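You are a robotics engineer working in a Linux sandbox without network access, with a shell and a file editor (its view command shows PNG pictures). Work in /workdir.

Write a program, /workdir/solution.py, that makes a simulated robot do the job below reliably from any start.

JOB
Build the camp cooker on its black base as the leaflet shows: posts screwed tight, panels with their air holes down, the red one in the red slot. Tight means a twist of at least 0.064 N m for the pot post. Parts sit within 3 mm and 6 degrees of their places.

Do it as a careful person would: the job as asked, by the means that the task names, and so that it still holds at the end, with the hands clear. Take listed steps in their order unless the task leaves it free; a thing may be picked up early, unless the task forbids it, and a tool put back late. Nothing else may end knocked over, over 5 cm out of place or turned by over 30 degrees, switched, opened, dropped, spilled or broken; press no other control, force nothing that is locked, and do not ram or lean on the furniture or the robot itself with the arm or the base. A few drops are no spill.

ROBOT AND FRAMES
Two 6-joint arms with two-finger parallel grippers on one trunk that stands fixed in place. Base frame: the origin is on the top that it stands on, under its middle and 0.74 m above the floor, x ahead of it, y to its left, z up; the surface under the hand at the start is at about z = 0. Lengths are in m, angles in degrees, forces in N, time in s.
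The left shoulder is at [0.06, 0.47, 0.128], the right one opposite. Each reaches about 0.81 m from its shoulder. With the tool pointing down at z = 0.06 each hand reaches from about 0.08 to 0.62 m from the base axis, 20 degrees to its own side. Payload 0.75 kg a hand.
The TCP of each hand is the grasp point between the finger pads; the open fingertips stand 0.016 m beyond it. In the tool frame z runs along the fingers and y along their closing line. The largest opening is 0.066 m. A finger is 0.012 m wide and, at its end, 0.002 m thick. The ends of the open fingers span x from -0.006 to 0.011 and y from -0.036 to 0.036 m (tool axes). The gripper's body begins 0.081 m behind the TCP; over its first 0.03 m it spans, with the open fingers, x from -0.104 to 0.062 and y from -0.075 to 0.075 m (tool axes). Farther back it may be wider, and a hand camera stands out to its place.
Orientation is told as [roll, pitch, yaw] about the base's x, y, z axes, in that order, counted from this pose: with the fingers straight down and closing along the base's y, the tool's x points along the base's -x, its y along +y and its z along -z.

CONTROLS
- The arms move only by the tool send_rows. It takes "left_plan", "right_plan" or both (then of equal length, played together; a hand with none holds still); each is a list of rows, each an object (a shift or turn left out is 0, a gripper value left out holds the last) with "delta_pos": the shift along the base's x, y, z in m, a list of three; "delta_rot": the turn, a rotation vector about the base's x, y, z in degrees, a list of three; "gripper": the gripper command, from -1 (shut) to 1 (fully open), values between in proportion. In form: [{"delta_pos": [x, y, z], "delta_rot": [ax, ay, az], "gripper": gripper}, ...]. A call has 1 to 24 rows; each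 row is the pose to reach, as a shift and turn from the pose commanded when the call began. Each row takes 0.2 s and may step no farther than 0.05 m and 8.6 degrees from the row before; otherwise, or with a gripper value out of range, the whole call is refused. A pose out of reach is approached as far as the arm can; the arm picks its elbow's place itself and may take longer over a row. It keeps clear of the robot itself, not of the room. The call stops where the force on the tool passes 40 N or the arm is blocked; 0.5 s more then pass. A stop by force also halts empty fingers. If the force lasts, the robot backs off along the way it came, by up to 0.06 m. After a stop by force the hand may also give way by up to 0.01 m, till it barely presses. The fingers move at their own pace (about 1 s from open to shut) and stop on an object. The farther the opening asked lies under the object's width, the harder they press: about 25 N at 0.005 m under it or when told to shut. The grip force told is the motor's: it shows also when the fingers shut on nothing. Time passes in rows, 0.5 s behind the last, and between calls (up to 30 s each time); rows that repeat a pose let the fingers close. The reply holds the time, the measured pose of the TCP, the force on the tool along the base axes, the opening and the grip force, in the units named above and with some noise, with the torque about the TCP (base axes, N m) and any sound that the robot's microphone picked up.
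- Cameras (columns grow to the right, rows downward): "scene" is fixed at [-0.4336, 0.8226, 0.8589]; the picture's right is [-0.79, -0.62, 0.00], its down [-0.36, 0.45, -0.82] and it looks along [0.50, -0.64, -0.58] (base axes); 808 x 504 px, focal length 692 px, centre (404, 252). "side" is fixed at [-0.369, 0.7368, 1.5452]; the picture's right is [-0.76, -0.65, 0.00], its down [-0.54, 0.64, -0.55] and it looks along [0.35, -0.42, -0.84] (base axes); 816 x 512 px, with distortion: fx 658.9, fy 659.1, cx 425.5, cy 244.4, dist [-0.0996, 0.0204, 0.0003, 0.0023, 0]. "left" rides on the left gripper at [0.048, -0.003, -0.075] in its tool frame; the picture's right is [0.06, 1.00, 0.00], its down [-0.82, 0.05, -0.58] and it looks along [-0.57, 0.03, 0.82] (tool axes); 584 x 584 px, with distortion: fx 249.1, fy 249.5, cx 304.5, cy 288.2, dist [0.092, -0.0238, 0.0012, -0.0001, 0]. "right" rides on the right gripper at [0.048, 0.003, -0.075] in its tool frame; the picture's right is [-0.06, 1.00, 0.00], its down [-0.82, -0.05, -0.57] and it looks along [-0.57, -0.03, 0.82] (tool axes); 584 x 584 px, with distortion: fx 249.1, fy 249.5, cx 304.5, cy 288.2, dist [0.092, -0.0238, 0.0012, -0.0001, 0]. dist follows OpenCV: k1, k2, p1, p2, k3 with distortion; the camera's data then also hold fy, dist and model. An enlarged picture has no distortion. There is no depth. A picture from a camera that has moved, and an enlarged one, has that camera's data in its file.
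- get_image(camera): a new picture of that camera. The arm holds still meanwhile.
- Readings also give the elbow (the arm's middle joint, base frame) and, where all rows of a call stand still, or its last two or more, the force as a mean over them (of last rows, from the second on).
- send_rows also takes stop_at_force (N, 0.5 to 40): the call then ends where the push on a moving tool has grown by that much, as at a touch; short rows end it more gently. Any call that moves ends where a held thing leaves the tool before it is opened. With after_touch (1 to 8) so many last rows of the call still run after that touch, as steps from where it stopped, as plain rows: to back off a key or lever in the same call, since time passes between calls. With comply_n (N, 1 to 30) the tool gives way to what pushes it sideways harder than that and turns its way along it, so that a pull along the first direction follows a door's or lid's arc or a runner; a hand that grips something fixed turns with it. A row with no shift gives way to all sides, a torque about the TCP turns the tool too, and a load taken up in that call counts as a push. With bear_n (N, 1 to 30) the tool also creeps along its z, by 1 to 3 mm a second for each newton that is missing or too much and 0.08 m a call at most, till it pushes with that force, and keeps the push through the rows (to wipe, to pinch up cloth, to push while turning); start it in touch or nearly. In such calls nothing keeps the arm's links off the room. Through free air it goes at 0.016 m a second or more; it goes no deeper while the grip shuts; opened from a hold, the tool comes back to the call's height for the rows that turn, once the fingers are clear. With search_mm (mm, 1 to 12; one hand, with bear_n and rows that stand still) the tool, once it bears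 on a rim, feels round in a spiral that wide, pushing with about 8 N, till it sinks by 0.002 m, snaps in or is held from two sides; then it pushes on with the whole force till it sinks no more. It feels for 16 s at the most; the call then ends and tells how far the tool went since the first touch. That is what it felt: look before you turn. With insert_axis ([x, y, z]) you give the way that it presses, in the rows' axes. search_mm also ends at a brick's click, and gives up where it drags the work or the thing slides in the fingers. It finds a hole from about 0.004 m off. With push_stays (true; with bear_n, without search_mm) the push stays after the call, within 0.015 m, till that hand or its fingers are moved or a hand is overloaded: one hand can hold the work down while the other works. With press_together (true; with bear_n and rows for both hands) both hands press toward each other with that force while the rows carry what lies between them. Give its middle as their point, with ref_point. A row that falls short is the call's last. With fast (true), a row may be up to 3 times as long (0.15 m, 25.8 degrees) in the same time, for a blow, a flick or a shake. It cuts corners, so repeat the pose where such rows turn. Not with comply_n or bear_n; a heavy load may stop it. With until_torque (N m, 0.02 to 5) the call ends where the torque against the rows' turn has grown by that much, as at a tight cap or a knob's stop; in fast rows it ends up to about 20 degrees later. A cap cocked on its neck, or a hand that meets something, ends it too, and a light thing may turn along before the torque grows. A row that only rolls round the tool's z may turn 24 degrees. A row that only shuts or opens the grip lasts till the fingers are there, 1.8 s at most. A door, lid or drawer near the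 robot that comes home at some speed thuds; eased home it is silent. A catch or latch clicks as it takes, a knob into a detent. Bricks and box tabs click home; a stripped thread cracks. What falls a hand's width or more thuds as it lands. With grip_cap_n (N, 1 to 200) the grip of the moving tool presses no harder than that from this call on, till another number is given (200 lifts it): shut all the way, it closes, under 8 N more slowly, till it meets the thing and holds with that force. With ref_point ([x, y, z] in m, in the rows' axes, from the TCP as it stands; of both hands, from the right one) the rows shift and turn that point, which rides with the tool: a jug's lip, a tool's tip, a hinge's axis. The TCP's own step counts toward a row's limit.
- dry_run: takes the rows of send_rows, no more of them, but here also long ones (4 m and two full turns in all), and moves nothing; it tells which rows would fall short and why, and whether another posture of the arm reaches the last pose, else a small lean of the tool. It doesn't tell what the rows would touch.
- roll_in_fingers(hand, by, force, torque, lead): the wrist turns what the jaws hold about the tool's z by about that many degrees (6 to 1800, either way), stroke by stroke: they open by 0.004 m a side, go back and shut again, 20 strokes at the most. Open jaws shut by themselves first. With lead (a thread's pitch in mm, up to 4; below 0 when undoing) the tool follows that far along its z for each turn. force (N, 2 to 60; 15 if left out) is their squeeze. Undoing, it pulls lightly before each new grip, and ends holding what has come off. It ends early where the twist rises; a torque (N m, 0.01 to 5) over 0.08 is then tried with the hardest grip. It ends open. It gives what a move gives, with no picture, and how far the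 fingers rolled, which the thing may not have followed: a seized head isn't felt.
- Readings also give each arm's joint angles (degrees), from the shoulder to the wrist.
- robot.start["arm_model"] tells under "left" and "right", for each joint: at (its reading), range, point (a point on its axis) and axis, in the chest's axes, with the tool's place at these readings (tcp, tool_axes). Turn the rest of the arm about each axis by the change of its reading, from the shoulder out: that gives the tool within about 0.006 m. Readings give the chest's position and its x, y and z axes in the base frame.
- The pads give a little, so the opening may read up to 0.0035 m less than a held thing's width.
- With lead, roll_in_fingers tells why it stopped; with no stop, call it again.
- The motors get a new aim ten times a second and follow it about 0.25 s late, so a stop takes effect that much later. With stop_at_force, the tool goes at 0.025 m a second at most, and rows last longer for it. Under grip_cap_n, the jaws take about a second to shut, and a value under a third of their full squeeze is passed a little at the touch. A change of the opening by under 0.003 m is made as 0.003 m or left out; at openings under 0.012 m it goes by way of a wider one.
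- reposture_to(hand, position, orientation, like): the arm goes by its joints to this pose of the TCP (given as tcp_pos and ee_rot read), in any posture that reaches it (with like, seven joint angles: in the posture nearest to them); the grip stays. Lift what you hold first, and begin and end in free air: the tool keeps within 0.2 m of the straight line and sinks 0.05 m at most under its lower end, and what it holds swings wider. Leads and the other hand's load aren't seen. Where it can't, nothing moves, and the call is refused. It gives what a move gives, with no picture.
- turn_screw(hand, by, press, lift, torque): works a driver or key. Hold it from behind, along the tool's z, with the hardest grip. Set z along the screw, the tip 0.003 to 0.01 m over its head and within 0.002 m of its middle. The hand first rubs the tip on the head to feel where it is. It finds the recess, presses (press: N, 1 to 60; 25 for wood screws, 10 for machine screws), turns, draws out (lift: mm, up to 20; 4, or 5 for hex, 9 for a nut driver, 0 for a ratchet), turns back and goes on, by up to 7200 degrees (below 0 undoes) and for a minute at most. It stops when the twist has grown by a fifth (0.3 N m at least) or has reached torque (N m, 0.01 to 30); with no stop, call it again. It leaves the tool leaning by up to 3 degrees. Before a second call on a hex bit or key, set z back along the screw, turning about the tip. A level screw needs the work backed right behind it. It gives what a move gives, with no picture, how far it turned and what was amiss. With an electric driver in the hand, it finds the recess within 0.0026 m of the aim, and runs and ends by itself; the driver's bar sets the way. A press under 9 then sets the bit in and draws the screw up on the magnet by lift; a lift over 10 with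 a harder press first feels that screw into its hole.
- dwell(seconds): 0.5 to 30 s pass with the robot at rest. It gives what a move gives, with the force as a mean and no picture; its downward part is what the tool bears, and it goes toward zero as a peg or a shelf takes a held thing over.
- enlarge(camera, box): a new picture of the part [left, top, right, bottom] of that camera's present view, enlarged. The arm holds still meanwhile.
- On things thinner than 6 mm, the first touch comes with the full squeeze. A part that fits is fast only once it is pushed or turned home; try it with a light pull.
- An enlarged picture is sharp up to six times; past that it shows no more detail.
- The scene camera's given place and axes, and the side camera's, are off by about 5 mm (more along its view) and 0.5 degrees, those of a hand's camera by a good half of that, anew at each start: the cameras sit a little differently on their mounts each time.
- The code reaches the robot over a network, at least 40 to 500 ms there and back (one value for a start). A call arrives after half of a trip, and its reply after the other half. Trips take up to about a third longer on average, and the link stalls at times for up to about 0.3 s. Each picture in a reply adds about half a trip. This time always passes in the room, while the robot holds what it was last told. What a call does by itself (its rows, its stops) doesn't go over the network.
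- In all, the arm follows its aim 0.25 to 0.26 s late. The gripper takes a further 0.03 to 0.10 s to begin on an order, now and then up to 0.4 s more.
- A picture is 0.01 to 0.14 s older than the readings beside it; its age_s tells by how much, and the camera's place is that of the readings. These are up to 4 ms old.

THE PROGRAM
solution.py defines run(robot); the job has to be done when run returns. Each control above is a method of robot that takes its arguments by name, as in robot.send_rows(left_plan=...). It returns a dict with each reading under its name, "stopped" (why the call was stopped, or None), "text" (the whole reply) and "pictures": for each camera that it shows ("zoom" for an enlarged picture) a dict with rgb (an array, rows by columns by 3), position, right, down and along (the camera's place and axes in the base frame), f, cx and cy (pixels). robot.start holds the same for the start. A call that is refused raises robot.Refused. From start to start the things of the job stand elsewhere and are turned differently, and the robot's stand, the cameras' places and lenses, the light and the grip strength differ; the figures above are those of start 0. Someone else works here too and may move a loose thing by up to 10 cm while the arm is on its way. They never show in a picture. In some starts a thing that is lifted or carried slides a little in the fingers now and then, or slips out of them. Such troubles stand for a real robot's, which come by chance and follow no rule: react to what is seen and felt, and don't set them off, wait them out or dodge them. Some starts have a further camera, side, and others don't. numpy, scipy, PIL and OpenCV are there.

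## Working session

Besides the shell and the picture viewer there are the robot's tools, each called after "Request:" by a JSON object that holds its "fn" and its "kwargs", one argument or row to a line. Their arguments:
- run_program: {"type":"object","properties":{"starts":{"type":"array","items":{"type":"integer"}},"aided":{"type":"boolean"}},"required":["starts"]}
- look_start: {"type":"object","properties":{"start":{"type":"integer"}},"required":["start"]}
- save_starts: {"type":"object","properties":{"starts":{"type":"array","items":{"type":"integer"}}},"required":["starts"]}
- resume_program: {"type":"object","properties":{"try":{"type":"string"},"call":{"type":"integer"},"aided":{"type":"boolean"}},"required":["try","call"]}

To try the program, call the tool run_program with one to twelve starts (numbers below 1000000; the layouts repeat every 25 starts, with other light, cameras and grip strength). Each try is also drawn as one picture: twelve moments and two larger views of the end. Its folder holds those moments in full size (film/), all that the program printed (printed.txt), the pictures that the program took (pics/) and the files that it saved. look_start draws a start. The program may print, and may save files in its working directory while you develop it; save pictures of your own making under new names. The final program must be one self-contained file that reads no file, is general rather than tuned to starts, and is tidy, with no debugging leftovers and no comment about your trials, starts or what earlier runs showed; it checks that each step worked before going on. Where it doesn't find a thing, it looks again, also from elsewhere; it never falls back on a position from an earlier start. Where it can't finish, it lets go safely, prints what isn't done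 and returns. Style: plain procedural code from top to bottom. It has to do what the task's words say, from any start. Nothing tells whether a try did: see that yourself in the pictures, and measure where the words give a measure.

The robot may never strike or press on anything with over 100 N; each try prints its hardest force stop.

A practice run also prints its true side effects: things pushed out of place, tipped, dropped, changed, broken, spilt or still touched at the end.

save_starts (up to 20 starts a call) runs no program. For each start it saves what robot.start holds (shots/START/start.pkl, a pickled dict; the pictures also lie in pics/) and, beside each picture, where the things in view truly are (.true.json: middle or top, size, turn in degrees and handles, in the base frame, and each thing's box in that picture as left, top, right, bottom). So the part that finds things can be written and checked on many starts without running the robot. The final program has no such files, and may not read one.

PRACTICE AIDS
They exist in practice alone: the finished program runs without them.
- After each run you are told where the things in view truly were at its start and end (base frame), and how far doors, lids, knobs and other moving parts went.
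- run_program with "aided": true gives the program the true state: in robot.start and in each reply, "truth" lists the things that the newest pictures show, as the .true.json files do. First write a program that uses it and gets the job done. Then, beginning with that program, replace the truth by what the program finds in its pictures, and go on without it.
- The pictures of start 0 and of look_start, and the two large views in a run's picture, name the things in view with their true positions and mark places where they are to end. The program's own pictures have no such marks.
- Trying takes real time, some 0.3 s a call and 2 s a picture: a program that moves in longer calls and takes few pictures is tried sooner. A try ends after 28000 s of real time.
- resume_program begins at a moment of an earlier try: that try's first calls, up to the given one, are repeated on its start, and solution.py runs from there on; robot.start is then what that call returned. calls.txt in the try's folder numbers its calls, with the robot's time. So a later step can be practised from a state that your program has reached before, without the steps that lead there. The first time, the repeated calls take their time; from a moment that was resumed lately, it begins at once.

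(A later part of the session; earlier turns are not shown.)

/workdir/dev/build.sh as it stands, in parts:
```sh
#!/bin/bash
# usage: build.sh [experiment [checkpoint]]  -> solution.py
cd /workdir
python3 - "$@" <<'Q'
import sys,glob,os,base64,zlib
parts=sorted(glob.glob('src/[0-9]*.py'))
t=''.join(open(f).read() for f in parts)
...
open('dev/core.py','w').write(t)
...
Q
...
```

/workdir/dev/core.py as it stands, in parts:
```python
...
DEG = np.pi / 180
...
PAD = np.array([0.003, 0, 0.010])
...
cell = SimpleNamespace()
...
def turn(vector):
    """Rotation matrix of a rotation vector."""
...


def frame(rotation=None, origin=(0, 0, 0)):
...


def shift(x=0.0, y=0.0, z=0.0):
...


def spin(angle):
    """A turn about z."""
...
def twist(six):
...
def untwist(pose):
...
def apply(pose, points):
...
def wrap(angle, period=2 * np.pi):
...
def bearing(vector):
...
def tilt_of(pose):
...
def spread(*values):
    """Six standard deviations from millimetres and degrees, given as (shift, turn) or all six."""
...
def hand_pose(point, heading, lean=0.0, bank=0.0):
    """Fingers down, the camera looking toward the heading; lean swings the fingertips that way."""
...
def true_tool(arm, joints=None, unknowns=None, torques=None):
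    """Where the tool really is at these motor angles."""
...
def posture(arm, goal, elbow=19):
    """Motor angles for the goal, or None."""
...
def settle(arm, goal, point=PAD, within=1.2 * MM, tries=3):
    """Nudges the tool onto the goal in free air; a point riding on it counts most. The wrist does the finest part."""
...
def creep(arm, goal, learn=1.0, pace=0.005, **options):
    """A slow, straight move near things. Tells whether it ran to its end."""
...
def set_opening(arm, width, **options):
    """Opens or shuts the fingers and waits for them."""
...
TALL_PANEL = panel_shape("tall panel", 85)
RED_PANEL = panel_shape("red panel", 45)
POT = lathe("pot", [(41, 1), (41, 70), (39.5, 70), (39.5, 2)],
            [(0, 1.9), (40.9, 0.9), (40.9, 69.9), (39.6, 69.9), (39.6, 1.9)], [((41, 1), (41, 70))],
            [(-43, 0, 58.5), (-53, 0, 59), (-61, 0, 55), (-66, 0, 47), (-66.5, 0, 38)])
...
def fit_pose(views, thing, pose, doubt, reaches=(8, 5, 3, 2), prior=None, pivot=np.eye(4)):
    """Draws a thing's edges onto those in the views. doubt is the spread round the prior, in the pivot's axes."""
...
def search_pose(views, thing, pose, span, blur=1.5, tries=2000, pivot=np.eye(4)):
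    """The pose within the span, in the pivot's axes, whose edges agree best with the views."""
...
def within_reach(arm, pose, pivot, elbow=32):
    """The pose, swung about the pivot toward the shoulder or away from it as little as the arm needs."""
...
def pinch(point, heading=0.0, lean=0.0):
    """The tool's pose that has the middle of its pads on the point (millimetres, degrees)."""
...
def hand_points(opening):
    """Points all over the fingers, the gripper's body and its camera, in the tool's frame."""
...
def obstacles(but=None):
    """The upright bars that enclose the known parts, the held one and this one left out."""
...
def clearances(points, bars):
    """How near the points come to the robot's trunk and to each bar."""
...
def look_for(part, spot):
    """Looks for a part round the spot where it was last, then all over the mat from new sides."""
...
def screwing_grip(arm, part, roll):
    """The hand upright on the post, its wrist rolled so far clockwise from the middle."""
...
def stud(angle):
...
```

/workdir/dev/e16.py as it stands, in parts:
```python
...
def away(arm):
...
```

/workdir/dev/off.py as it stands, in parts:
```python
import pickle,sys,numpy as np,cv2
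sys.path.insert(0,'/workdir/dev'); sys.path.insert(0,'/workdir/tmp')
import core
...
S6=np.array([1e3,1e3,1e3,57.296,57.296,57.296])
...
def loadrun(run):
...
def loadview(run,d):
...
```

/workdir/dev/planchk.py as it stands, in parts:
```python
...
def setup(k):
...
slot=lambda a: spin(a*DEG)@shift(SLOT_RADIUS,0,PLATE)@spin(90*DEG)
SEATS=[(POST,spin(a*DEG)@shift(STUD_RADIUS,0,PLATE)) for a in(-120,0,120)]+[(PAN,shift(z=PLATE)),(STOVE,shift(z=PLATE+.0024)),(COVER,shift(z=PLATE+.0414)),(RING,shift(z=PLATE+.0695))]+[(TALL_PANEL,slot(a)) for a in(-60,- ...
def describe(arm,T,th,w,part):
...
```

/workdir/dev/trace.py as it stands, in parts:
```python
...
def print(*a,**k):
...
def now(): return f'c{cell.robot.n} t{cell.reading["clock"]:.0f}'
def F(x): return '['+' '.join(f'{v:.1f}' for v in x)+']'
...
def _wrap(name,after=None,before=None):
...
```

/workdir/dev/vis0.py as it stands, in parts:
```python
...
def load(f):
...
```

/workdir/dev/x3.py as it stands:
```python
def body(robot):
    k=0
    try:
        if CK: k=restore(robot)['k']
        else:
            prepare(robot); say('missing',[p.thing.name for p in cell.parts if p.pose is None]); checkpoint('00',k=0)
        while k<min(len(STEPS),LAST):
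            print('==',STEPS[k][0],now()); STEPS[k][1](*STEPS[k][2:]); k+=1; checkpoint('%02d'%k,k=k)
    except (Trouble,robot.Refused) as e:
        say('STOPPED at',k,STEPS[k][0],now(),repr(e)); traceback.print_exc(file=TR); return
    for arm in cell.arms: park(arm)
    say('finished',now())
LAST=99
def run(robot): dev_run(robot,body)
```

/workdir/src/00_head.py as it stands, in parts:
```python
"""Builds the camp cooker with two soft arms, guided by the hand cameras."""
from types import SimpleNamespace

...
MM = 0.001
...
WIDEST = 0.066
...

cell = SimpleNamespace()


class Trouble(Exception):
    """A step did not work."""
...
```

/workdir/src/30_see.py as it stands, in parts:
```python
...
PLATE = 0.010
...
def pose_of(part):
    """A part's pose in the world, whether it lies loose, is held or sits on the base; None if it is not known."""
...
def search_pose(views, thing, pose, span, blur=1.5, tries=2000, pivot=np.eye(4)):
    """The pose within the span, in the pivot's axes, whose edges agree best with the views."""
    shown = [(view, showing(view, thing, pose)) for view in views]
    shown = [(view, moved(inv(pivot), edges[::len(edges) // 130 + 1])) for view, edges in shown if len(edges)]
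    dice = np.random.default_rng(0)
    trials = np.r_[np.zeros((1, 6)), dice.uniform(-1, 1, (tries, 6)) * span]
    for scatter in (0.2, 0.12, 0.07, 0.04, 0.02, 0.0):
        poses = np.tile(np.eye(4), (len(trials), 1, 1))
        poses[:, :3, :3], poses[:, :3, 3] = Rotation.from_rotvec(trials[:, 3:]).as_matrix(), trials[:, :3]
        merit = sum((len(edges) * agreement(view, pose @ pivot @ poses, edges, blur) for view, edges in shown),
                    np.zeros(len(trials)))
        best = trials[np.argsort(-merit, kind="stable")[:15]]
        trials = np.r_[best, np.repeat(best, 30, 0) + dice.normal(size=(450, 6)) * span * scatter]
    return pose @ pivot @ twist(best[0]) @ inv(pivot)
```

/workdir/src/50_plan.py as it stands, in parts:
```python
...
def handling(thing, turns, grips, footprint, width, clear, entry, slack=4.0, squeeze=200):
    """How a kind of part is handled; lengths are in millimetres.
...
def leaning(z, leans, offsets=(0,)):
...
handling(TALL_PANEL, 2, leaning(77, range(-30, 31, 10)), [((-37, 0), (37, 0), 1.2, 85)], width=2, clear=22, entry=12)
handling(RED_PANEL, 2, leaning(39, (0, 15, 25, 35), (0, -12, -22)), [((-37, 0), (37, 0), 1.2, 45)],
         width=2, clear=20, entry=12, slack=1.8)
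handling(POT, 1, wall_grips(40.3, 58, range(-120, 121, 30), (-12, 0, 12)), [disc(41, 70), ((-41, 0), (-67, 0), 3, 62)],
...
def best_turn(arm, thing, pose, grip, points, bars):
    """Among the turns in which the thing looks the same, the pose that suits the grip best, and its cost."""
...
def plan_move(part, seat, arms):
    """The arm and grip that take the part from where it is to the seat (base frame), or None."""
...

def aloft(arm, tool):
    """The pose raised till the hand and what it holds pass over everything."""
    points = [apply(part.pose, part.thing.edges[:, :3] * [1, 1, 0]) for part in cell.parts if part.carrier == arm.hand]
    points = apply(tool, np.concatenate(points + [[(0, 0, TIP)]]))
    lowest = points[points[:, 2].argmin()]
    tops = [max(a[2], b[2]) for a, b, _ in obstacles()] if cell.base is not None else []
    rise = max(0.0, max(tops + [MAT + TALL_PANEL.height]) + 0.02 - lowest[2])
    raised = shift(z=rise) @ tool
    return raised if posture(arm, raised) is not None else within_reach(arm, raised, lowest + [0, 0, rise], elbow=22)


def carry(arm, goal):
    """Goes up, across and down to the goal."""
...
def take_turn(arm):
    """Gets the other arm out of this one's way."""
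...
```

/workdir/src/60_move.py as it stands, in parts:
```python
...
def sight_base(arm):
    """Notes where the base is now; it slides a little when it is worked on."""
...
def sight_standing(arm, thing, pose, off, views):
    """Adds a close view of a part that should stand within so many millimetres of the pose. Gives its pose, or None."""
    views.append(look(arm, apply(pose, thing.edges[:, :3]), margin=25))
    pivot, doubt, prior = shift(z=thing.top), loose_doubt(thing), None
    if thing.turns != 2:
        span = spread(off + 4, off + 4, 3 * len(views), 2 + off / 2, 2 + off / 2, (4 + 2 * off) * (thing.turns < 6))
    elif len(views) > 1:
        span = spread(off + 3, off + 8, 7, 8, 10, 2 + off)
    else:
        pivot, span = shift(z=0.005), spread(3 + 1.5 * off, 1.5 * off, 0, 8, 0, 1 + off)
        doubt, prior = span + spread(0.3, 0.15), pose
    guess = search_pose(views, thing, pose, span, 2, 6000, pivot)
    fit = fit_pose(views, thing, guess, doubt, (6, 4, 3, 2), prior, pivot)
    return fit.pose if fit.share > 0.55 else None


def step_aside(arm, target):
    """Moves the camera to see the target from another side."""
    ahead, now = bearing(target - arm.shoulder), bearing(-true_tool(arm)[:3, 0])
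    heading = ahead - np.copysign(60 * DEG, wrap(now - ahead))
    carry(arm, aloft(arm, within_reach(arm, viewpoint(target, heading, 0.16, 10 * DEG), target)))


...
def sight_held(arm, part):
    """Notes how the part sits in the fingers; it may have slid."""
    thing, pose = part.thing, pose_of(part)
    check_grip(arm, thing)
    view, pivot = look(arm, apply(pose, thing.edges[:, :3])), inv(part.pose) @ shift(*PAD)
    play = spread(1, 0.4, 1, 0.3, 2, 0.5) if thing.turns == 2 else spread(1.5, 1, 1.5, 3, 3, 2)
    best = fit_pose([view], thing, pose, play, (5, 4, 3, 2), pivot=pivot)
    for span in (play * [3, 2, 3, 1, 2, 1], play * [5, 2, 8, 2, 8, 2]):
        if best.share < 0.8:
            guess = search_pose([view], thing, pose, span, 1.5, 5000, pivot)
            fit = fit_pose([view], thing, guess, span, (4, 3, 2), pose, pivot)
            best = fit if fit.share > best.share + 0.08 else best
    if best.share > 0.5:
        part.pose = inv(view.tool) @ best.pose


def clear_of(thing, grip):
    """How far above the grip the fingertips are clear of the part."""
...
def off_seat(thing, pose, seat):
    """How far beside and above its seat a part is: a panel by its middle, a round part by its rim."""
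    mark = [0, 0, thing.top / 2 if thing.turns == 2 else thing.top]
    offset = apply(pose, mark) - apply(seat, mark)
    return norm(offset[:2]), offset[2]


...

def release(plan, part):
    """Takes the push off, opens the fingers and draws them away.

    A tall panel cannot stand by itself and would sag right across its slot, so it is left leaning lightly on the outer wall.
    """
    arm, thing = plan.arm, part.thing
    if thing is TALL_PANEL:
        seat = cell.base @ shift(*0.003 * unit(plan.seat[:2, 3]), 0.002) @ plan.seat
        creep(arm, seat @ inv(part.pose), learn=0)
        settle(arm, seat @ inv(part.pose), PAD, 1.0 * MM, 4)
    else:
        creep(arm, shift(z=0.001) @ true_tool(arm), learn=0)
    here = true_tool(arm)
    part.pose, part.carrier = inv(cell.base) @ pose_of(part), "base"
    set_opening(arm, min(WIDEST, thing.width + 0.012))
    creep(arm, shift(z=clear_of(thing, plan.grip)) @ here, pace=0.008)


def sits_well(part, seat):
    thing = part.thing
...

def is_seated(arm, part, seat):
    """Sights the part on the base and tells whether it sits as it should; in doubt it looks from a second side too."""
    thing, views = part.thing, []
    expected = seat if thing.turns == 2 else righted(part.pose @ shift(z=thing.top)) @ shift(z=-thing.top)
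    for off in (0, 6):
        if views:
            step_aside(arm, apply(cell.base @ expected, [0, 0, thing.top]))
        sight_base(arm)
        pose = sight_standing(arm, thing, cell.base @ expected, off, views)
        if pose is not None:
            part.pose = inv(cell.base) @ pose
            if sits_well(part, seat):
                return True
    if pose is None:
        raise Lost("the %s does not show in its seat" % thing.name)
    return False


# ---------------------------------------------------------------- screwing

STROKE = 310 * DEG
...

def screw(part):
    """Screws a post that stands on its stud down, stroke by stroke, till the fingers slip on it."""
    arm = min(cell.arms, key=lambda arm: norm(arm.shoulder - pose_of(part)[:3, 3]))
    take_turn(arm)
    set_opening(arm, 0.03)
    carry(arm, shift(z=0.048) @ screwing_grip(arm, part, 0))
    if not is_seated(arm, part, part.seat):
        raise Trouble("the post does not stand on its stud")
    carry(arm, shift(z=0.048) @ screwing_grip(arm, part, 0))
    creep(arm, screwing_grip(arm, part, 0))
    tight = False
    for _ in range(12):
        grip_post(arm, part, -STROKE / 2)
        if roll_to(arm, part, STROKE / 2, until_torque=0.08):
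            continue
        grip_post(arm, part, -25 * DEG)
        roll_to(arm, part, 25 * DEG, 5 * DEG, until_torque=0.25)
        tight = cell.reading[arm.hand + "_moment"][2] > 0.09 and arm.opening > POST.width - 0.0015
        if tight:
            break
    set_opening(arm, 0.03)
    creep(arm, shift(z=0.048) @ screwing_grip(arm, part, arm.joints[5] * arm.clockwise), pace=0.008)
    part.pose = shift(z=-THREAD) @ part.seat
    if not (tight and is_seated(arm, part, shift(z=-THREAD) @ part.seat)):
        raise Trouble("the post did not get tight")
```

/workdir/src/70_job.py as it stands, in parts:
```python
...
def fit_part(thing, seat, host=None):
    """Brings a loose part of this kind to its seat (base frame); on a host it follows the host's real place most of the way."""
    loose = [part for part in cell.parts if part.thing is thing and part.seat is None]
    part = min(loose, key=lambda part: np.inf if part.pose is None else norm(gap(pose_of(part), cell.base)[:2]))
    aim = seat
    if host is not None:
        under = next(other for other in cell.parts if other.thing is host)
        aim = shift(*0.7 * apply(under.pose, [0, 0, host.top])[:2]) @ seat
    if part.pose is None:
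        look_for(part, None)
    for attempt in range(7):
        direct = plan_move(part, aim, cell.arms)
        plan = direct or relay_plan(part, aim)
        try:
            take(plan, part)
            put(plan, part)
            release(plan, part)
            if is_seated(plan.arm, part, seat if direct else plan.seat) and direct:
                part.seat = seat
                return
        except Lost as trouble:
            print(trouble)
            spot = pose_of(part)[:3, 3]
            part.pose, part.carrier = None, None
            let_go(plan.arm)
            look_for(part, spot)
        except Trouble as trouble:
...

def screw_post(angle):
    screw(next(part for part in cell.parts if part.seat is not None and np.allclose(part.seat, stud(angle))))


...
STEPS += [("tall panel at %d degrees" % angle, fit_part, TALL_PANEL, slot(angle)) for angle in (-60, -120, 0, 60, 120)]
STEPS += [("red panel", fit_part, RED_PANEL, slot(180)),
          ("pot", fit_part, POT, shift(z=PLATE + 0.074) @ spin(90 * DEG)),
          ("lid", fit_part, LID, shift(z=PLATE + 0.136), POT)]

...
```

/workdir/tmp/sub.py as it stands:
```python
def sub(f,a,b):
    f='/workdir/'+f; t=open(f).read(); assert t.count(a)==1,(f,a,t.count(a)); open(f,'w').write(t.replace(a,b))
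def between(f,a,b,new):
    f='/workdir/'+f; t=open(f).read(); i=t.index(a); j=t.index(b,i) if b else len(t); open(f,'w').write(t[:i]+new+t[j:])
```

```bash
cd /workdir/dev && python3 - <<'Q'
from planchk import *
for k in (1,4,5,13,18,22):
    setup(k); out=[]
    for a in (-120,0,120):
        part=SimpleNamespace(seat=stud(a))
        for arm in cell.arms:
            try: T=screwing_grip(arm,part,0); q=posture(arm,T,16); q2=posture(arm,shift(z=.048)@T,16); out.append(f'{a} {arm.hand[0]} {q[2]/DEG:.0f}/{q2[2]/DEG if q2 is not None else -1:.0f}')
            except Trouble: out.append(f'{a} {arm.hand[0]} --')
    print(k,cell.left.shoulder.round(3),cell.right.shoulder.round(3),out)
# red panel grips
setup(1); cell.parts=[SimpleNamespace(thing=th,pose=s,carrier='base') for th,s in SEATS[:12]]
bars=obstacles(); R=[]
for z in (39,42):
  for lean in range(-40,41,5):
    for x in range(-33,34,3):
      for tw in (-4,0,4):
        g=pinch((x,0,z),0,lean); seat=cell.base@slot(180); pad=apply(seat@g,PAD)
        T=shift(*pad)@spin(tw*DEG)@shift(*-pad)@seat@g
        R.append((round(clearances(apply(T,hand_points(.013)),bars).min()*1e3,1),round(clearances(apply(T,hand_points(.002)),bars).min()*1e3,1),z,lean,x,tw))
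for z in (39,42):
  for tw in (-4,0,4): print([r for r in sorted(R,reverse=True) if r[2]==z and r[5]==tw][:6])
Q
cd ..; python3 - <<'Q'
import pickle
for r in ('030_start101','030_start104'):
    d=pickle.load(open(f'runs/{r}/log.pkl','rb')); last=None
    for e in d['log']:
        for t in e['r'].get('truth') or []:
            if 'low' in t['name'] and t['tilt']!=last: last=t['tilt']; print(r,e['r']['clock'],t['tilt'],t['centre'])
Q
```

```text
1 [0.06 0.47 0.13] [ 0.06 -0.47  0.13] ['-120 l --', '-120 r 86/80', '0 l --', '0 r 60/52', '120 l 50/40', '120 r 62/55']
4 [0.06 0.47 0.13] [ 0.06 -0.47  0.13] ['-120 l 29/-1', '-120 r 73/66', '0 l 29/-1', '0 r 37/17', '120 l 69/63', '120 r 38/20']
5 [0.06 0.47 0.13] [ 0.06 -0.47  0.13] ['-120 l 30/-1', '-120 r 73/66', '0 l 29/-1', '0 r 37/17', '120 l 70/63', '120 r 38/19']
13 [0.06 0.47 0.13] [ 0.06 -0.47  0.13] ['-120 l 29/-1', '-120 r 73/66', '0 l 29/-1', '0 r 37/17', '120 l 69/63', '120 r 38/20']
18 [0.06 0.47 0.13] [ 0.06 -0.47  0.13] ['-120 l 29/-1', '-120 r 73/66', '0 l 29/-1', '0 r 37/17', '120 l 69/63', '120 r 38/20']
22 [0.06 0.47 0.13] [ 0.06 -0.47  0.13] ['-120 l 29/-1', '-120 r 73/66', '0 l 29/-1', '0 r 37/17', '120 l 69/63', '120 r 38/19']
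[(np.float64(-0.5), np.float64(-1.0), 39, -30, 12, -4), (np.float64(-0.5), np.float64(-1.2), 39, -25, 15, -4), (np.float64(-0.6), np.float64(-1.2), 39, -20, 18, -4), (np.float64(-0.7), np.float64(-0.9), 39, 0, 30, -4), (np.float64(-0.7), np.float64(-0.9), 39, -10, 24, -4), (np.float64(-0.7), np.float64(-1.0), 39, 5, -33, -4)]
[(np.float64(-0.4), np.float64(-1.0), 39, 0, 30, 0), (np.float64(-0.6), np.float64(-0.9), 39, 0, -33, 0), (np.float64(-0.6), np.float64(-0.9), 39, -15, 24, 0), (np.float64(-0.7), np.float64(-1.0), 39, 30, -18, 0), (np.float64(-0.7), np.float64(-1.0), 39, -5, 33, 0), (np.float64(-0.7), np.float64(-1.1), 39, 35, -15, 0)]
[(np.float64(-0.5), np.float64(-0.6), 39, 30, -15, 4), (np.float64(-0.5), np.float64(-0.9), 39, 20, -24, 4), (np.float64(-0.6), np.float64(-0.7), 39, 0, 27, 4), (np.float64(-0.6), np.float64(-0.9), 39, 35, -12, 4), (np.float64(-0.6), np.float64(-1.1), 39, 25, -21, 4), (np.float64(-0.7), np.float64(-0.7), 39, 25, -18, 4)]
[(np.float64(-0.2), np.float64(-0.9), 42, -15, 21, -4), (np.float64(-0.3), np.float64(-0.4), 42, -15, 18, -4), (np.float64(-0.3), np.float64(-0.8), 42, -20, 15, -4), (np.float64(-0.4), np.float64(-1.0), 42, 30, -15, -4), (np.float64(-0.5), np.float64(-1.0), 42, 5, -33, -4), (np.float64(-0.5), np.float64(-1.0), 42, -10, 27, -4)]
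[(np.float64(-0.2), np.float64(-0.4), 42, 10, -24, 0), (np.float64(-0.3), np.float64(0.3), 42, 20, -15, 0), (np.float64(-0.3), np.float64(-1.0), 42, 20, -18, 0), (np.float64(-0.3), np.float64(-1.2), 42, 15, -21, 0), (np.float64(-0.4), np.float64(-0.9), 42, 10, -27, 0), (np.float64(-0.4), np.float64(-1.0), 42, 40, -12, 0)]
[(np.float64(-0.1), np.float64(-0.3), 42, 10, -24, 4), (np.float64(-0.3), np.float64(-0.3), 42, 15, -21, 4), (np.float64(-0.3), np.float64(-0.9), 42, 20, -15, 4), (np.float64(-0.3), np.float64(-1.4), 42, 10, 33, 4), (np.float64(-0.4), np.float64(-0.4), 42, 10, -27, 4), (np.float64(-0.4), np.float64(-0.7), 42, 40, -15, 4)]
030_start101 3.1 0 [0.4, 0.1, 0.032]
030_start104 2.5 0 [0.4, 0.15, 0.032]
```

```bash
cd /workdir && cat > tmp/p6.py <<'Q'
import sys; sys.path.insert(0,'/workdir/dev')
from off import *
for run in ('030_start101','030_start102','030_start104','031_start101','031_start102','031_start104'):
    d=loadrun(run); S=[(f['n'],round(f['share'],2),f['count']) for f in d['fits'] if f['thing']=='tall panel' and f['prior'] is not None and f['doubt'][1]<0.0005 and f['doubt'][3]>0.1]
    s=np.array([x[1] for x in S]); print(run,len(S),np.percentile(s,[0,5,25,50,100]),[x for x in S if x[1]<0.8][:26])
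Q
python3 tmp/p6.py; cat > tmp/p7.py <<'Q'
import sys; sys.path.insert(0,'/workdir/dev')
from off import *
import time
for run in ('030_start101','030_start102','030_start104','031_start101','031_start102','031_start104'):
    d=loadrun(run); seen=set(); k=0
    for f in d['fits']:
        if f['thing']!='tall panel' or f['prior'] is not None or abs(f['doubt'][1]-0.0004)>1e-9 or f['pose'][2,3]<0.033: continue
        k+=1
        if k>9: break
        v=loadview(run,f['views'][0]); play=spread(1,.4,1,.3,2,.5); span=play*[3,2,3,1,2,1]
        g=search_pose([v],TALL_PANEL,f['pose0'],span,1.5,5000,f['pivot']); f2=fit_pose([v],TALL_PANEL,g,span,(4,3,2),f['pose0'],f['pivot'])
        if f['share']<.95 or f2.share<.95: print(run,f['n'],'%.2f %d -> %.2f %d'%(f['share'],f['count'],f2.share,f2.count),untwist(inv(f['pose'])@f2.pose)*S6)
Q
python3 tmp/p7.py
```

```text
030_start101 39 [0.82 0.88 0.91 0.96 1.  ] []
030_start102 39 [0.86 0.88 0.9  0.94 1.  ] []
030_start104 39 [0.87 0.89 0.94 0.97 1.  ] []
031_start101 96 [0.19 0.29 0.69 0.9  1.  ] [(92, 0.79, 57), (99, 0.77, 61), (128, 0.77, 56), (134, 0.79, 58), (146, 0.71, 50), (151, 0.78, 62), (161, 0.73, 46), (281, 0.24, 16), (282, 0.35, 24), (283, 0.32, 25), (285, 0.41, 32), (287, 0.51, 37), (288, 0.31, 22), (289, 0.37, 29), (291, 0.51, 40), (293, 0.51, 23), (294, 0.61, 20), (295, 0.29, 23), (297, 0.48, 38), (299, 0.57, 41), (300, 0.39, 27), (301, 0.28, 22), (303, 0.52, 41), (305, 0.25, 18), (306, 0.19, 9), (307, 0.25, 20)]
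031_start102 48 [0.89 0.91 0.94 0.97 1.  ] []
031_start104 96 [0.62 0.9  0.93 0.96 1.  ] [(88, 0.62, 46)]
030_start101 82 0.58 50 -> 0.94 81 [ 2.43  0.39  0.59  0.28 -1.1  -0.12]
030_start101 85 0.83 71 -> 0.81 70 [-0.    0.01  0.03  0.01 -0.01  0.01]
030_start101 151 0.40 38 -> 0.91 88 [ 3.54 -0.17  2.27 -0.08 -1.14 -0.08]
030_start101 188 0.77 67 -> 0.94 81 [ 2.4   0.09  0.38  0.06 -1.34 -0.06]
030_start101 191 0.93 81 -> 0.93 81 [ 0.    0.   -0.01  0.    0.   -0.  ]
030_start102 137 0.91 89 -> 0.91 89 [-0.   -0.01  0.02 -0.   -0.   -0.  ]
030_start102 139 0.93 91 -> 0.82 80 [ 1.55 -0.16 -0.71 -0.13 -1.06 -0.07]
030_start104 81 0.48 46 -> 0.94 91 [ 1.8   0.63  0.26  0.42 -0.6  -0.03]
030_start104 84 0.89 86 -> 0.89 86 [ 0.  0. -0.  0. -0.  0.]
030_start104 143 0.95 92 -> 0.95 92 [-0.  0. -0. -0.  0.  0.]
030_start104 177 0.88 77 -> 0.95 84 [ 0.9   0.11 -0.36  0.05 -0.37 -0.03]
031_start101 86 0.76 65 -> 0.81 70 [-2.88 -0.15  1.4  -0.05  1.54  0.09]
031_start101 163 0.54 52 -> 0.90 87 [-0.15  0.17  2.44  0.16  0.92 -0.07]
031_start101 206 0.88 78 -> 0.96 85 [ 1.38 -0.07 -0.54 -0.07 -0.42 -0.01]
031_start101 208 0.93 83 -> 0.97 86 [ 1.28 -0.02 -0.51 -0.03 -0.39  0.  ]
031_start101 212 0.87 77 -> 0.96 85 [ 1.27  0.07 -0.48  0.04 -0.4  -0.03]
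031_start101 216 0.89 79 -> 0.97 86 [ 4.25  0.11 -1.67  0.03 -1.26 -0.08]
031_start101 220 0.88 78 -> 0.96 85 [ 1.65  0.06 -0.63  0.02 -0.5  -0.03]
031_start102 81 0.82 71 -> 0.95 84 [ 1.71  0.06  1.08  0.06 -1.27 -0.05]
031_start102 83 0.78 68 -> 0.99 87 [ 1.84  0.09  1.09  0.05 -1.34  0.01]
031_start104 82 0.91 81 -> 0.92 82 [ 0.  0.  0. -0.  0. -0.]
031_start104 84 0.90 80 -> 0.90 80 [ 0.01  0.   -0.01 -0.   -0.01 -0.  ]
031_start104 159 0.36 32 -> 0.92 82 [-0.03  1.07  0.05  0.17  0.02 -0.54]
031_start104 162 0.85 76 -> 0.87 77 [ 0.    0.   -0.03 -0.    0.    0.  ]
031_start104 203 0.90 79 -> 0.90 79 [-0.    0.02  0.    0.01 -0.    0.01]
```

```bash
cd /workdir && cat > tmp/ed1.py <<'Q'
import sys; sys.path.insert(0,'/workdir/tmp')
from sub import *
sub('src/00_head.py',"cell = SimpleNamespace()\n","cell = SimpleNamespace()\ndice = np.random.default_rng(0)\n")
sub('src/30_see.py',"    dice = np.random.default_rng(0)\n","")
between('src/60_move.py',"    guess = search_pose(views, thing, pose, span, 2, 6000, pivot)","def step_aside",'''    fits = []
    while len(fits) < 3 and all(fit.share < 0.8 for fit in fits):
        guess = search_pose(views, thing, pose, span, (2, 3, 1.5)[len(fits)], 6000, pivot)
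        fits.append(fit_pose(views, thing, guess, doubt, (6, 4, 3, 2), prior, pivot))
    best = max(fits, key=lambda fit: fit.share)
    return best.pose if best.share > (0.55 if prior is None else 0.66) else None


''')
sub('src/60_move.py','''    for span in (play * [3, 2, 3, 1, 2, 1], play * [5, 2, 8, 2, 8, 2]):
        if best.share < 0.8:''','''    for span, good in ((play * [3, 2, 3, 1, 2, 1], 0.96 if thing.turns == 2 else 0.8), (play * [5, 2, 8, 2, 8, 2], 0.8)):
        if best.share < good:''')
sub('src/60_move.py',"fit.share > best.share + 0.08 else best","fit.share > best.share + (0.025 if thing.turns == 2 else 0.08) else best")
between('src/60_move.py',"def release(plan, part):","def is_seated",'''def release(plan, part):
    """Takes the push off, opens the fingers and draws them away."""
    arm, thing = plan.arm, part.thing
    creep(arm, shift(z=0.001) @ true_tool(arm), learn=0)
    here = true_tool(arm)
    part.pose, part.carrier = inv(cell.base) @ pose_of(part), "base"
    set_opening(arm, min(WIDEST, thing.width + 0.012))
    creep(arm, shift(z=clear_of(thing, plan.grip)) @ here, pace=0.008)


def sits_well(part, seat):
    """Whether the part is in its seat; a panel may still lean there."""
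    thing = part.thing
    beside, above = off_seat(thing, part.pose, seat)
    turned = abs(wrap(bearing(part.pose[:3, 0]) - bearing(seat[:3, 0]), 2 * np.pi / thing.turns)) * (thing.turns < 6)
    return beside < 2.5 * MM and abs(above) < 2.3 * MM and turned < 4 * DEG and tilt_of(part.pose) < (8 if thing.turns == 2 else 5) * DEG


''')
sub('src/60_move.py','''a panel by its middle, a round part by its rim."""
    mark = [0, 0, thing.top / 2 if thing.turns == 2 else thing.top]''','''a panel by its foot, a round part by its rim."""
    mark = [0, 0, 0.005 if thing.turns == 2 else thing.top]''')
sub('src/60_move.py','''# ---------------------------------------------------------------- screwing
''','''def stands_firm(part, seat, within):
    """Whether a panel is upright in its slot; a tall one only stays so if it also sits there corner to corner."""
    lean = apply(inv(seat) @ part.pose, [0, 0, part.thing.top])[1]
    askew = abs(wrap(bearing(part.pose[:3, 0]) - bearing(seat[:3, 0]), np.pi))
    return abs(lean) < within and (askew > 0.3 * DEG or part.thing is RED_PANEL)


def wedge(part, seat):
    """Stands a panel upright: it is loose in its slot, so its top is pinched a little askew and let go till it stays."""
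    thing = part.thing
    plan = plan_wedge(part, seat)
    arm, top = plan.arm, [0, 0, thing.top]
    take_turn(arm)
    set_opening(arm, thing.clear)
    astride = shift(*(apply(part.pose, top) - apply(seat, top)) / 2) @ plan.seat @ plan.grip
    carry(arm, shift(z=0.025) @ cell.base @ astride)
    sight_base(arm)
    creep(arm, cell.base @ astride, learn=0.5)
    for attempt in range(14):
        settle(arm, cell.base @ plan.seat @ plan.grip, PAD, 0.9 * MM, 4)
        set_opening(arm, 0, grip_cap_n=thing.squeeze)
        set_opening(arm, thing.clear)
        sight_base(arm)
        pose = sight_standing(arm, thing, cell.base @ seat, 0, [])
        if pose is None:
            break
        part.pose = inv(cell.base) @ pose
        if stands_firm(part, seat, min(1.4 + 0.2 * attempt, 2.8) * MM):
            break
    creep(arm, shift(z=0.03) @ true_tool(arm), pace=0.008)
    return arm


def stand_panel(part, seat):
    """Sees to it that a panel in its slot stands upright. Tells whether it does."""
    for _ in range(3):
        if not stands_firm(part, seat, 2.8 * MM) and not is_seated(wedge(part, seat), part, seat):
            return False
    return stands_firm(part, seat, 2.8 * MM)


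# ---------------------------------------------------------------- screwing
''')
sub('src/50_plan.py','''def aloft(arm, tool):''','''def plan_wedge(part, seat):
    """The arm and the grip, by the fingertips and a little askew, for the top of a panel that stands in its slot."""
    bars, points, plans = obstacles(but=part), hand_points(part.thing.clear), []
    for lean, bank, x in itertools.product(range(-30, 31, 10), range(-16, 17, 8), (0, -20)):
        grip = hand_pose((x * MM, 0, part.thing.top - 0.002), 6 * DEG, lean * DEG, bank * DEG) @ shift(*-PAD)
        for arm in cell.arms:
            pose, cost = best_turn(arm, part.thing, cell.base @ seat, grip, points, bars)
            cost += 0.06 * abs(lean) + 0.4 * abs(bank) + 0.1 * abs(x)
            plans.append(SimpleNamespace(arm=arm, grip=grip, seat=inv(cell.base) @ pose, cost=cost))
    if min(plan.cost for plan in plans) == np.inf:
        raise Trouble("no hand can reach the %s in its slot" % part.thing.name)
    return min(plans, key=lambda plan: plan.cost)


def aloft(arm, tool):''')
sub('src/00_head.py',"from types import","import itertools\nfrom types import")
sub('src/50_plan.py','''handling(RED_PANEL, 2, leaning(39, (0, 15, 25, 35), (0, -12, -22)), [((-37, 0), (37, 0), 1.2, 45)],
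         width=2, clear=20, entry=12, slack=1.8)''','''handling(RED_PANEL, 2, leaning(40, (0, 10, 20, 30), (0, -10, -20)), [((-37, 0), (37, 0), 1.2, 45)], width=2, clear=18, entry=8)''')
# screwing
between('src/60_move.py',"def screw(part):","    tight = False",'''def over_post(arm, part, roll):
    grip = screwing_grip(arm, part, roll)
    return within_reach(arm, shift(z=0.048) @ grip, apply(shift(z=0.048) @ grip, PAD), elbow=24)


def screw(part):
    """Screws a post that stands on its stud down, stroke by stroke, till the fingers slip on it."""
    spot = pose_of(part)[:3, 3]
    arm = min(cell.arms, key=lambda arm: norm(apply(twist(arm.unknowns[:6] * [1, 1, 1, 0, 0, 0]), arm.shoulder) - spot))
    take_turn(arm)
    set_opening(arm, 0.03)
    carry(arm, over_post(arm, part, 0))
    if not is_seated(arm, part, part.seat):
        raise Trouble("the post does not stand on its stud")
    carry(arm, over_post(arm, part, 0))
    creep(arm, screwing_grip(arm, part, 0))
''')
sub('src/60_move.py',"norm(apply(twist(arm.unknowns[:6] * [1, 1, 1, 0, 0, 0]), arm.shoulder) - spot)","norm(arm.shoulder + arm.unknowns[:3] - spot)")
sub('src/60_move.py',"creep(arm, shift(z=0.048) @ screwing_grip(arm, part, arm.joints[5] * arm.clockwise), pace=0.008)","creep(arm, over_post(arm, part, arm.joints[5] * arm.clockwise), pace=0.008)")
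# job
sub('src/70_job.py','''    if part.pose is None:
        look_for(part, None)
''','''    if thing is RED_PANEL:
        aim = seat @ shift(z=0.008) @ frame(turn([6 * DEG, 0, 0])) @ shift(z=-0.004)
    if part.pose is None:
        look_for(part, None)
''')
sub('src/70_job.py','''            if is_seated(plan.arm, part, seat if direct else plan.seat) and direct:
''','''            if is_seated(plan.arm, part, seat if direct else plan.seat) and direct and (thing.turns != 2 or stand_panel(part, seat)):
''')
sub('src/70_job.py','''def screw_post(angle):''','''def check_panels():
    """Looks at every panel again and stands those upright that have come to lean."""
    for part in cell.parts:
        if part.thing.turns == 2 and part.seat is not None:
            plan = plan_wedge(part, part.seat)
            take_turn(plan.arm)
            set_opening(plan.arm, part.thing.clear)
            carry(plan.arm, shift(z=0.035) @ cell.base @ plan.seat @ plan.grip)
            if not (is_seated(plan.arm, part, part.seat) and stand_panel(part, part.seat)):
                raise Trouble("a %s does not stand upright in its slot" % part.thing.name)


def screw_post(angle):''')
sub('src/70_job.py','''slot(180)),
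''','''slot(180)),
          ("standing the panels upright", check_panels),
''')
sub('src/70_job.py','''shift(z=PLATE + 0.136), POT)]''','''shift(z=PLATE + 0.136), POT),
          ("the last look at the panels", check_panels)]''')
open('/workdir/dev/trace.py','a').write('''
_wrap('plan_wedge',lambda r,part,seat: print(f' plan_wedge {now()} {r.arm.hand} cost {r.cost:.1f} pad',F(apply(r.grip,PAD)*1e3),'axis',F(np.degrees(np.arcsin(r.grip[:2,2]))),'room',F(np.sort(clearances(apply(cell.base@r.seat@r.grip,hand_points(part.thing.clear)),obstacles(part)))[:2]*1e3)))
_wrap('stands_firm',lambda r,part,seat,w: print(f'   firm {r} {now()} lean %.1f yaw %.2f'%(apply(inv(seat)@part.pose,[0,0,part.thing.top])[1]*1e3,wrap(bearing(part.pose[:3,0])-bearing(seat[:3,0]),np.pi)/DEG)))
''')
Q
python3 tmp/ed1.py && dev/build.sh && cd dev && python3 - <<'Q'
from planchk import *
for k in (1,4):
    setup(k); red=[p for p in cell.parts if p.thing is RED_PANEL][0]
    cell.parts=[SimpleNamespace(thing=th,pose=s,carrier='base') for th,s in SEATS[:12]]+[red]
    aim=slot(180)@shift(z=.008)@frame(turn([6*DEG,0,0]))@shift(z=-.004); print('top at',apply(aim,[0,0,.045]))
    pl=plan_move(red,aim,cell.arms); print(pl.arm.hand,pl.cost,apply(pl.grip,PAD)*1e3,describe(pl.arm,pl.start@pl.grip,0,.018,red),describe(pl.arm,cell.base@pl.seat@pl.grip,0,.014,red))
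    for n in (13,15):
        cell.parts=[SimpleNamespace(thing=th,pose=s,carrier='base') for th,s in SEATS[:n]]
        for p in cell.parts[7:13]:
            t=time.time(); pl=plan_wedge(p,p.pose); print(n,p.thing.name,pl.arm.hand,'%.1f'%pl.cost,apply(pl.grip,PAD)*1e3,np.degrees(np.arcsin(pl.grip[:2,2])),describe(pl.arm,cell.base@pl.seat@pl.grip,0,p.thing.clear,p),'%.1fs'%(time.time()-t))
Q
```

```text
top at [-0.08  0.    0.06]
left 10.720981120177306 [-10.   0.  40.] head    -0 tilt   0 elb  75 roll   48 room [31.38 34.62 36.5 ] head   -90 tilt   6 elb  54 roll  -18 room [ 1.88  3.64 16.53]
13 tall panel right 6.0 [ 0.  0. 83.] [0. 0.] head    36 tilt   0 elb  78 roll   12 room [ 3.92  8.68 32.11] 0.5s
13 tall panel right 3.6 [ 0.  0. 83.] [0. 0.] head   -24 tilt   0 elb  93 roll   79 room [ 8.68 10.34 10.58] 0.6s
13 tall panel right 4.3 [ 0.  0. 83.] [9.94 1.04] head    96 tilt  10 elb  59 roll  -50 room [ 7.97 10.34 10.63] 0.6s
13 tall panel left 6.9 [-20.   0.  83.] [9.94 1.04] head   -24 tilt  10 elb  65 roll   36 room [ 5.92  9.26 16.4 ] 0.8s
13 tall panel left 3.6 [ 0.  0. 83.] [0. 0.] head  -144 tilt   0 elb  62 roll  -81 room [ 8.68 10.34 10.58] 0.8s
13 red panel right 15.2 [ 0.  0. 43.] [  1.65 -15.91] head    96 tilt  16 elb  94 roll  -17 room [ 3.75  4.67 19.99] 0.9s
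15 tall panel right 11.9 [ 0.  0. 83.] [-11.23  14.87] head    36 tilt  19 elb  70 roll    4 room [ 7.4   7.74 12.26] 0.6s
15 tall panel right 9.9 [-20.   0.  83.] [28.55 10.96] head   -24 tilt  31 elb 104 roll  110 room [ 9.42 12.88 14.88] 0.6s
15 tall panel right 11.1 [-20.   0.  83.] [28.55 10.96] head    96 tilt  31 elb  74 roll  -71 room [ 8.6   9.42 12.88] 0.6s
15 tall panel left 11.1 [ 0.  0. 83.] [  1.65 -15.91] head   -24 tilt  16 elb  57 roll   24 room [ 7.29  7.84 12.26] 0.8s
15 tall panel right 11.0 [-20.   0.  83.] [30.46 -4.97] head    36 tilt  31 elb  87 roll   55 room [ 8.9 10.1 10.9] 0.9s
15 red panel left 20.2 [ 0.  0. 43.] [17.35 17.97] head   -84 tilt  25 elb  80 roll    2 room [4.34 4.85 7.06] 0.9s
top at [-0.08  0.    0.06]
left 9.634493254722797 [ 0.  0. 40.] head    -0 tilt   0 elb  84 roll   43 room [30.  36.5 36.5] head   -90 tilt   6 elb  70 roll  -18 room [ 1.88  3.62 18.8 ]
13 tall panel right 6.0 [ 0.  0. 83.] [0. 0.] head    36 tilt   0 elb  65 roll   16 room [ 3.92  8.68 32.11] 0.5s
13 tall panel right 3.6 [ 0.  0. 83.] [0. 0.] head   -24 tilt   0 elb  81 roll   83 room [ 8.68 10.34 10.58] 0.7s
13 tall panel right 5.2 [ 0.  0. 83.] [19.89  2.05] head    96 tilt  20 elb  55 roll  -51 room [ 7.67 10.33 10.57] 0.6s
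13 tall panel left 5.9 [ 0.  0. 83.] [0. 0.] head   -24 tilt   0 elb  61 roll   28 room [ 4.05  8.61 29.37] 0.5s
13 tall panel left 3.6 [ 0.  0. 83.] [0. 0.] head  -144 tilt   0 elb  78 roll  -84 room [ 8.68 10.34 10.58] 0.8s
13 red panel left 15.0 [ 0.  0. 43.] [-1.65 15.91] head   -84 tilt  16 elb  72 roll   -5 room [ 3.85  4.67 19.26] 0.9s
15 tall panel right 11.9 [ 0.  0. 83.] [-11.23  14.87] head    36 tilt  19 elb  57 roll    9 room [ 7.4   7.74 12.26] 0.6s
15 tall panel left 9.7 [-20.   0.  83.] [28.55 10.96] head   -24 tilt  31 elb  60 roll   63 room [ 9.42 12.88 14.88] 0.8s
15 tall panel right 11.1 [-20.   0.  83.] [28.55 10.96] head    96 tilt  31 elb  62 roll  -64 room [ 8.6   9.42 12.88] 0.7s
15 tall panel left 11.1 [ 0.  0. 83.] [  1.65 -15.91] head   -24 tilt  16 elb  72 roll   19 room [ 7.29  7.84 12.26] 0.6s
15 tall panel right 11.0 [-20.   0.  83.] [30.46 -4.97] head    36 tilt  31 elb  71 roll   53 room [ 8.9 10.1 10.9] 0.8s
15 red panel left 20.2 [ 0.  0. 43.] [17.35 17.97] head   -84 tilt  25 elb  94 roll    2 room [4.34 4.85 7.06] 1.0s
```

```bash
cd /workdir && dev/build.sh dev/x3.py
```

```text
(no output)
```

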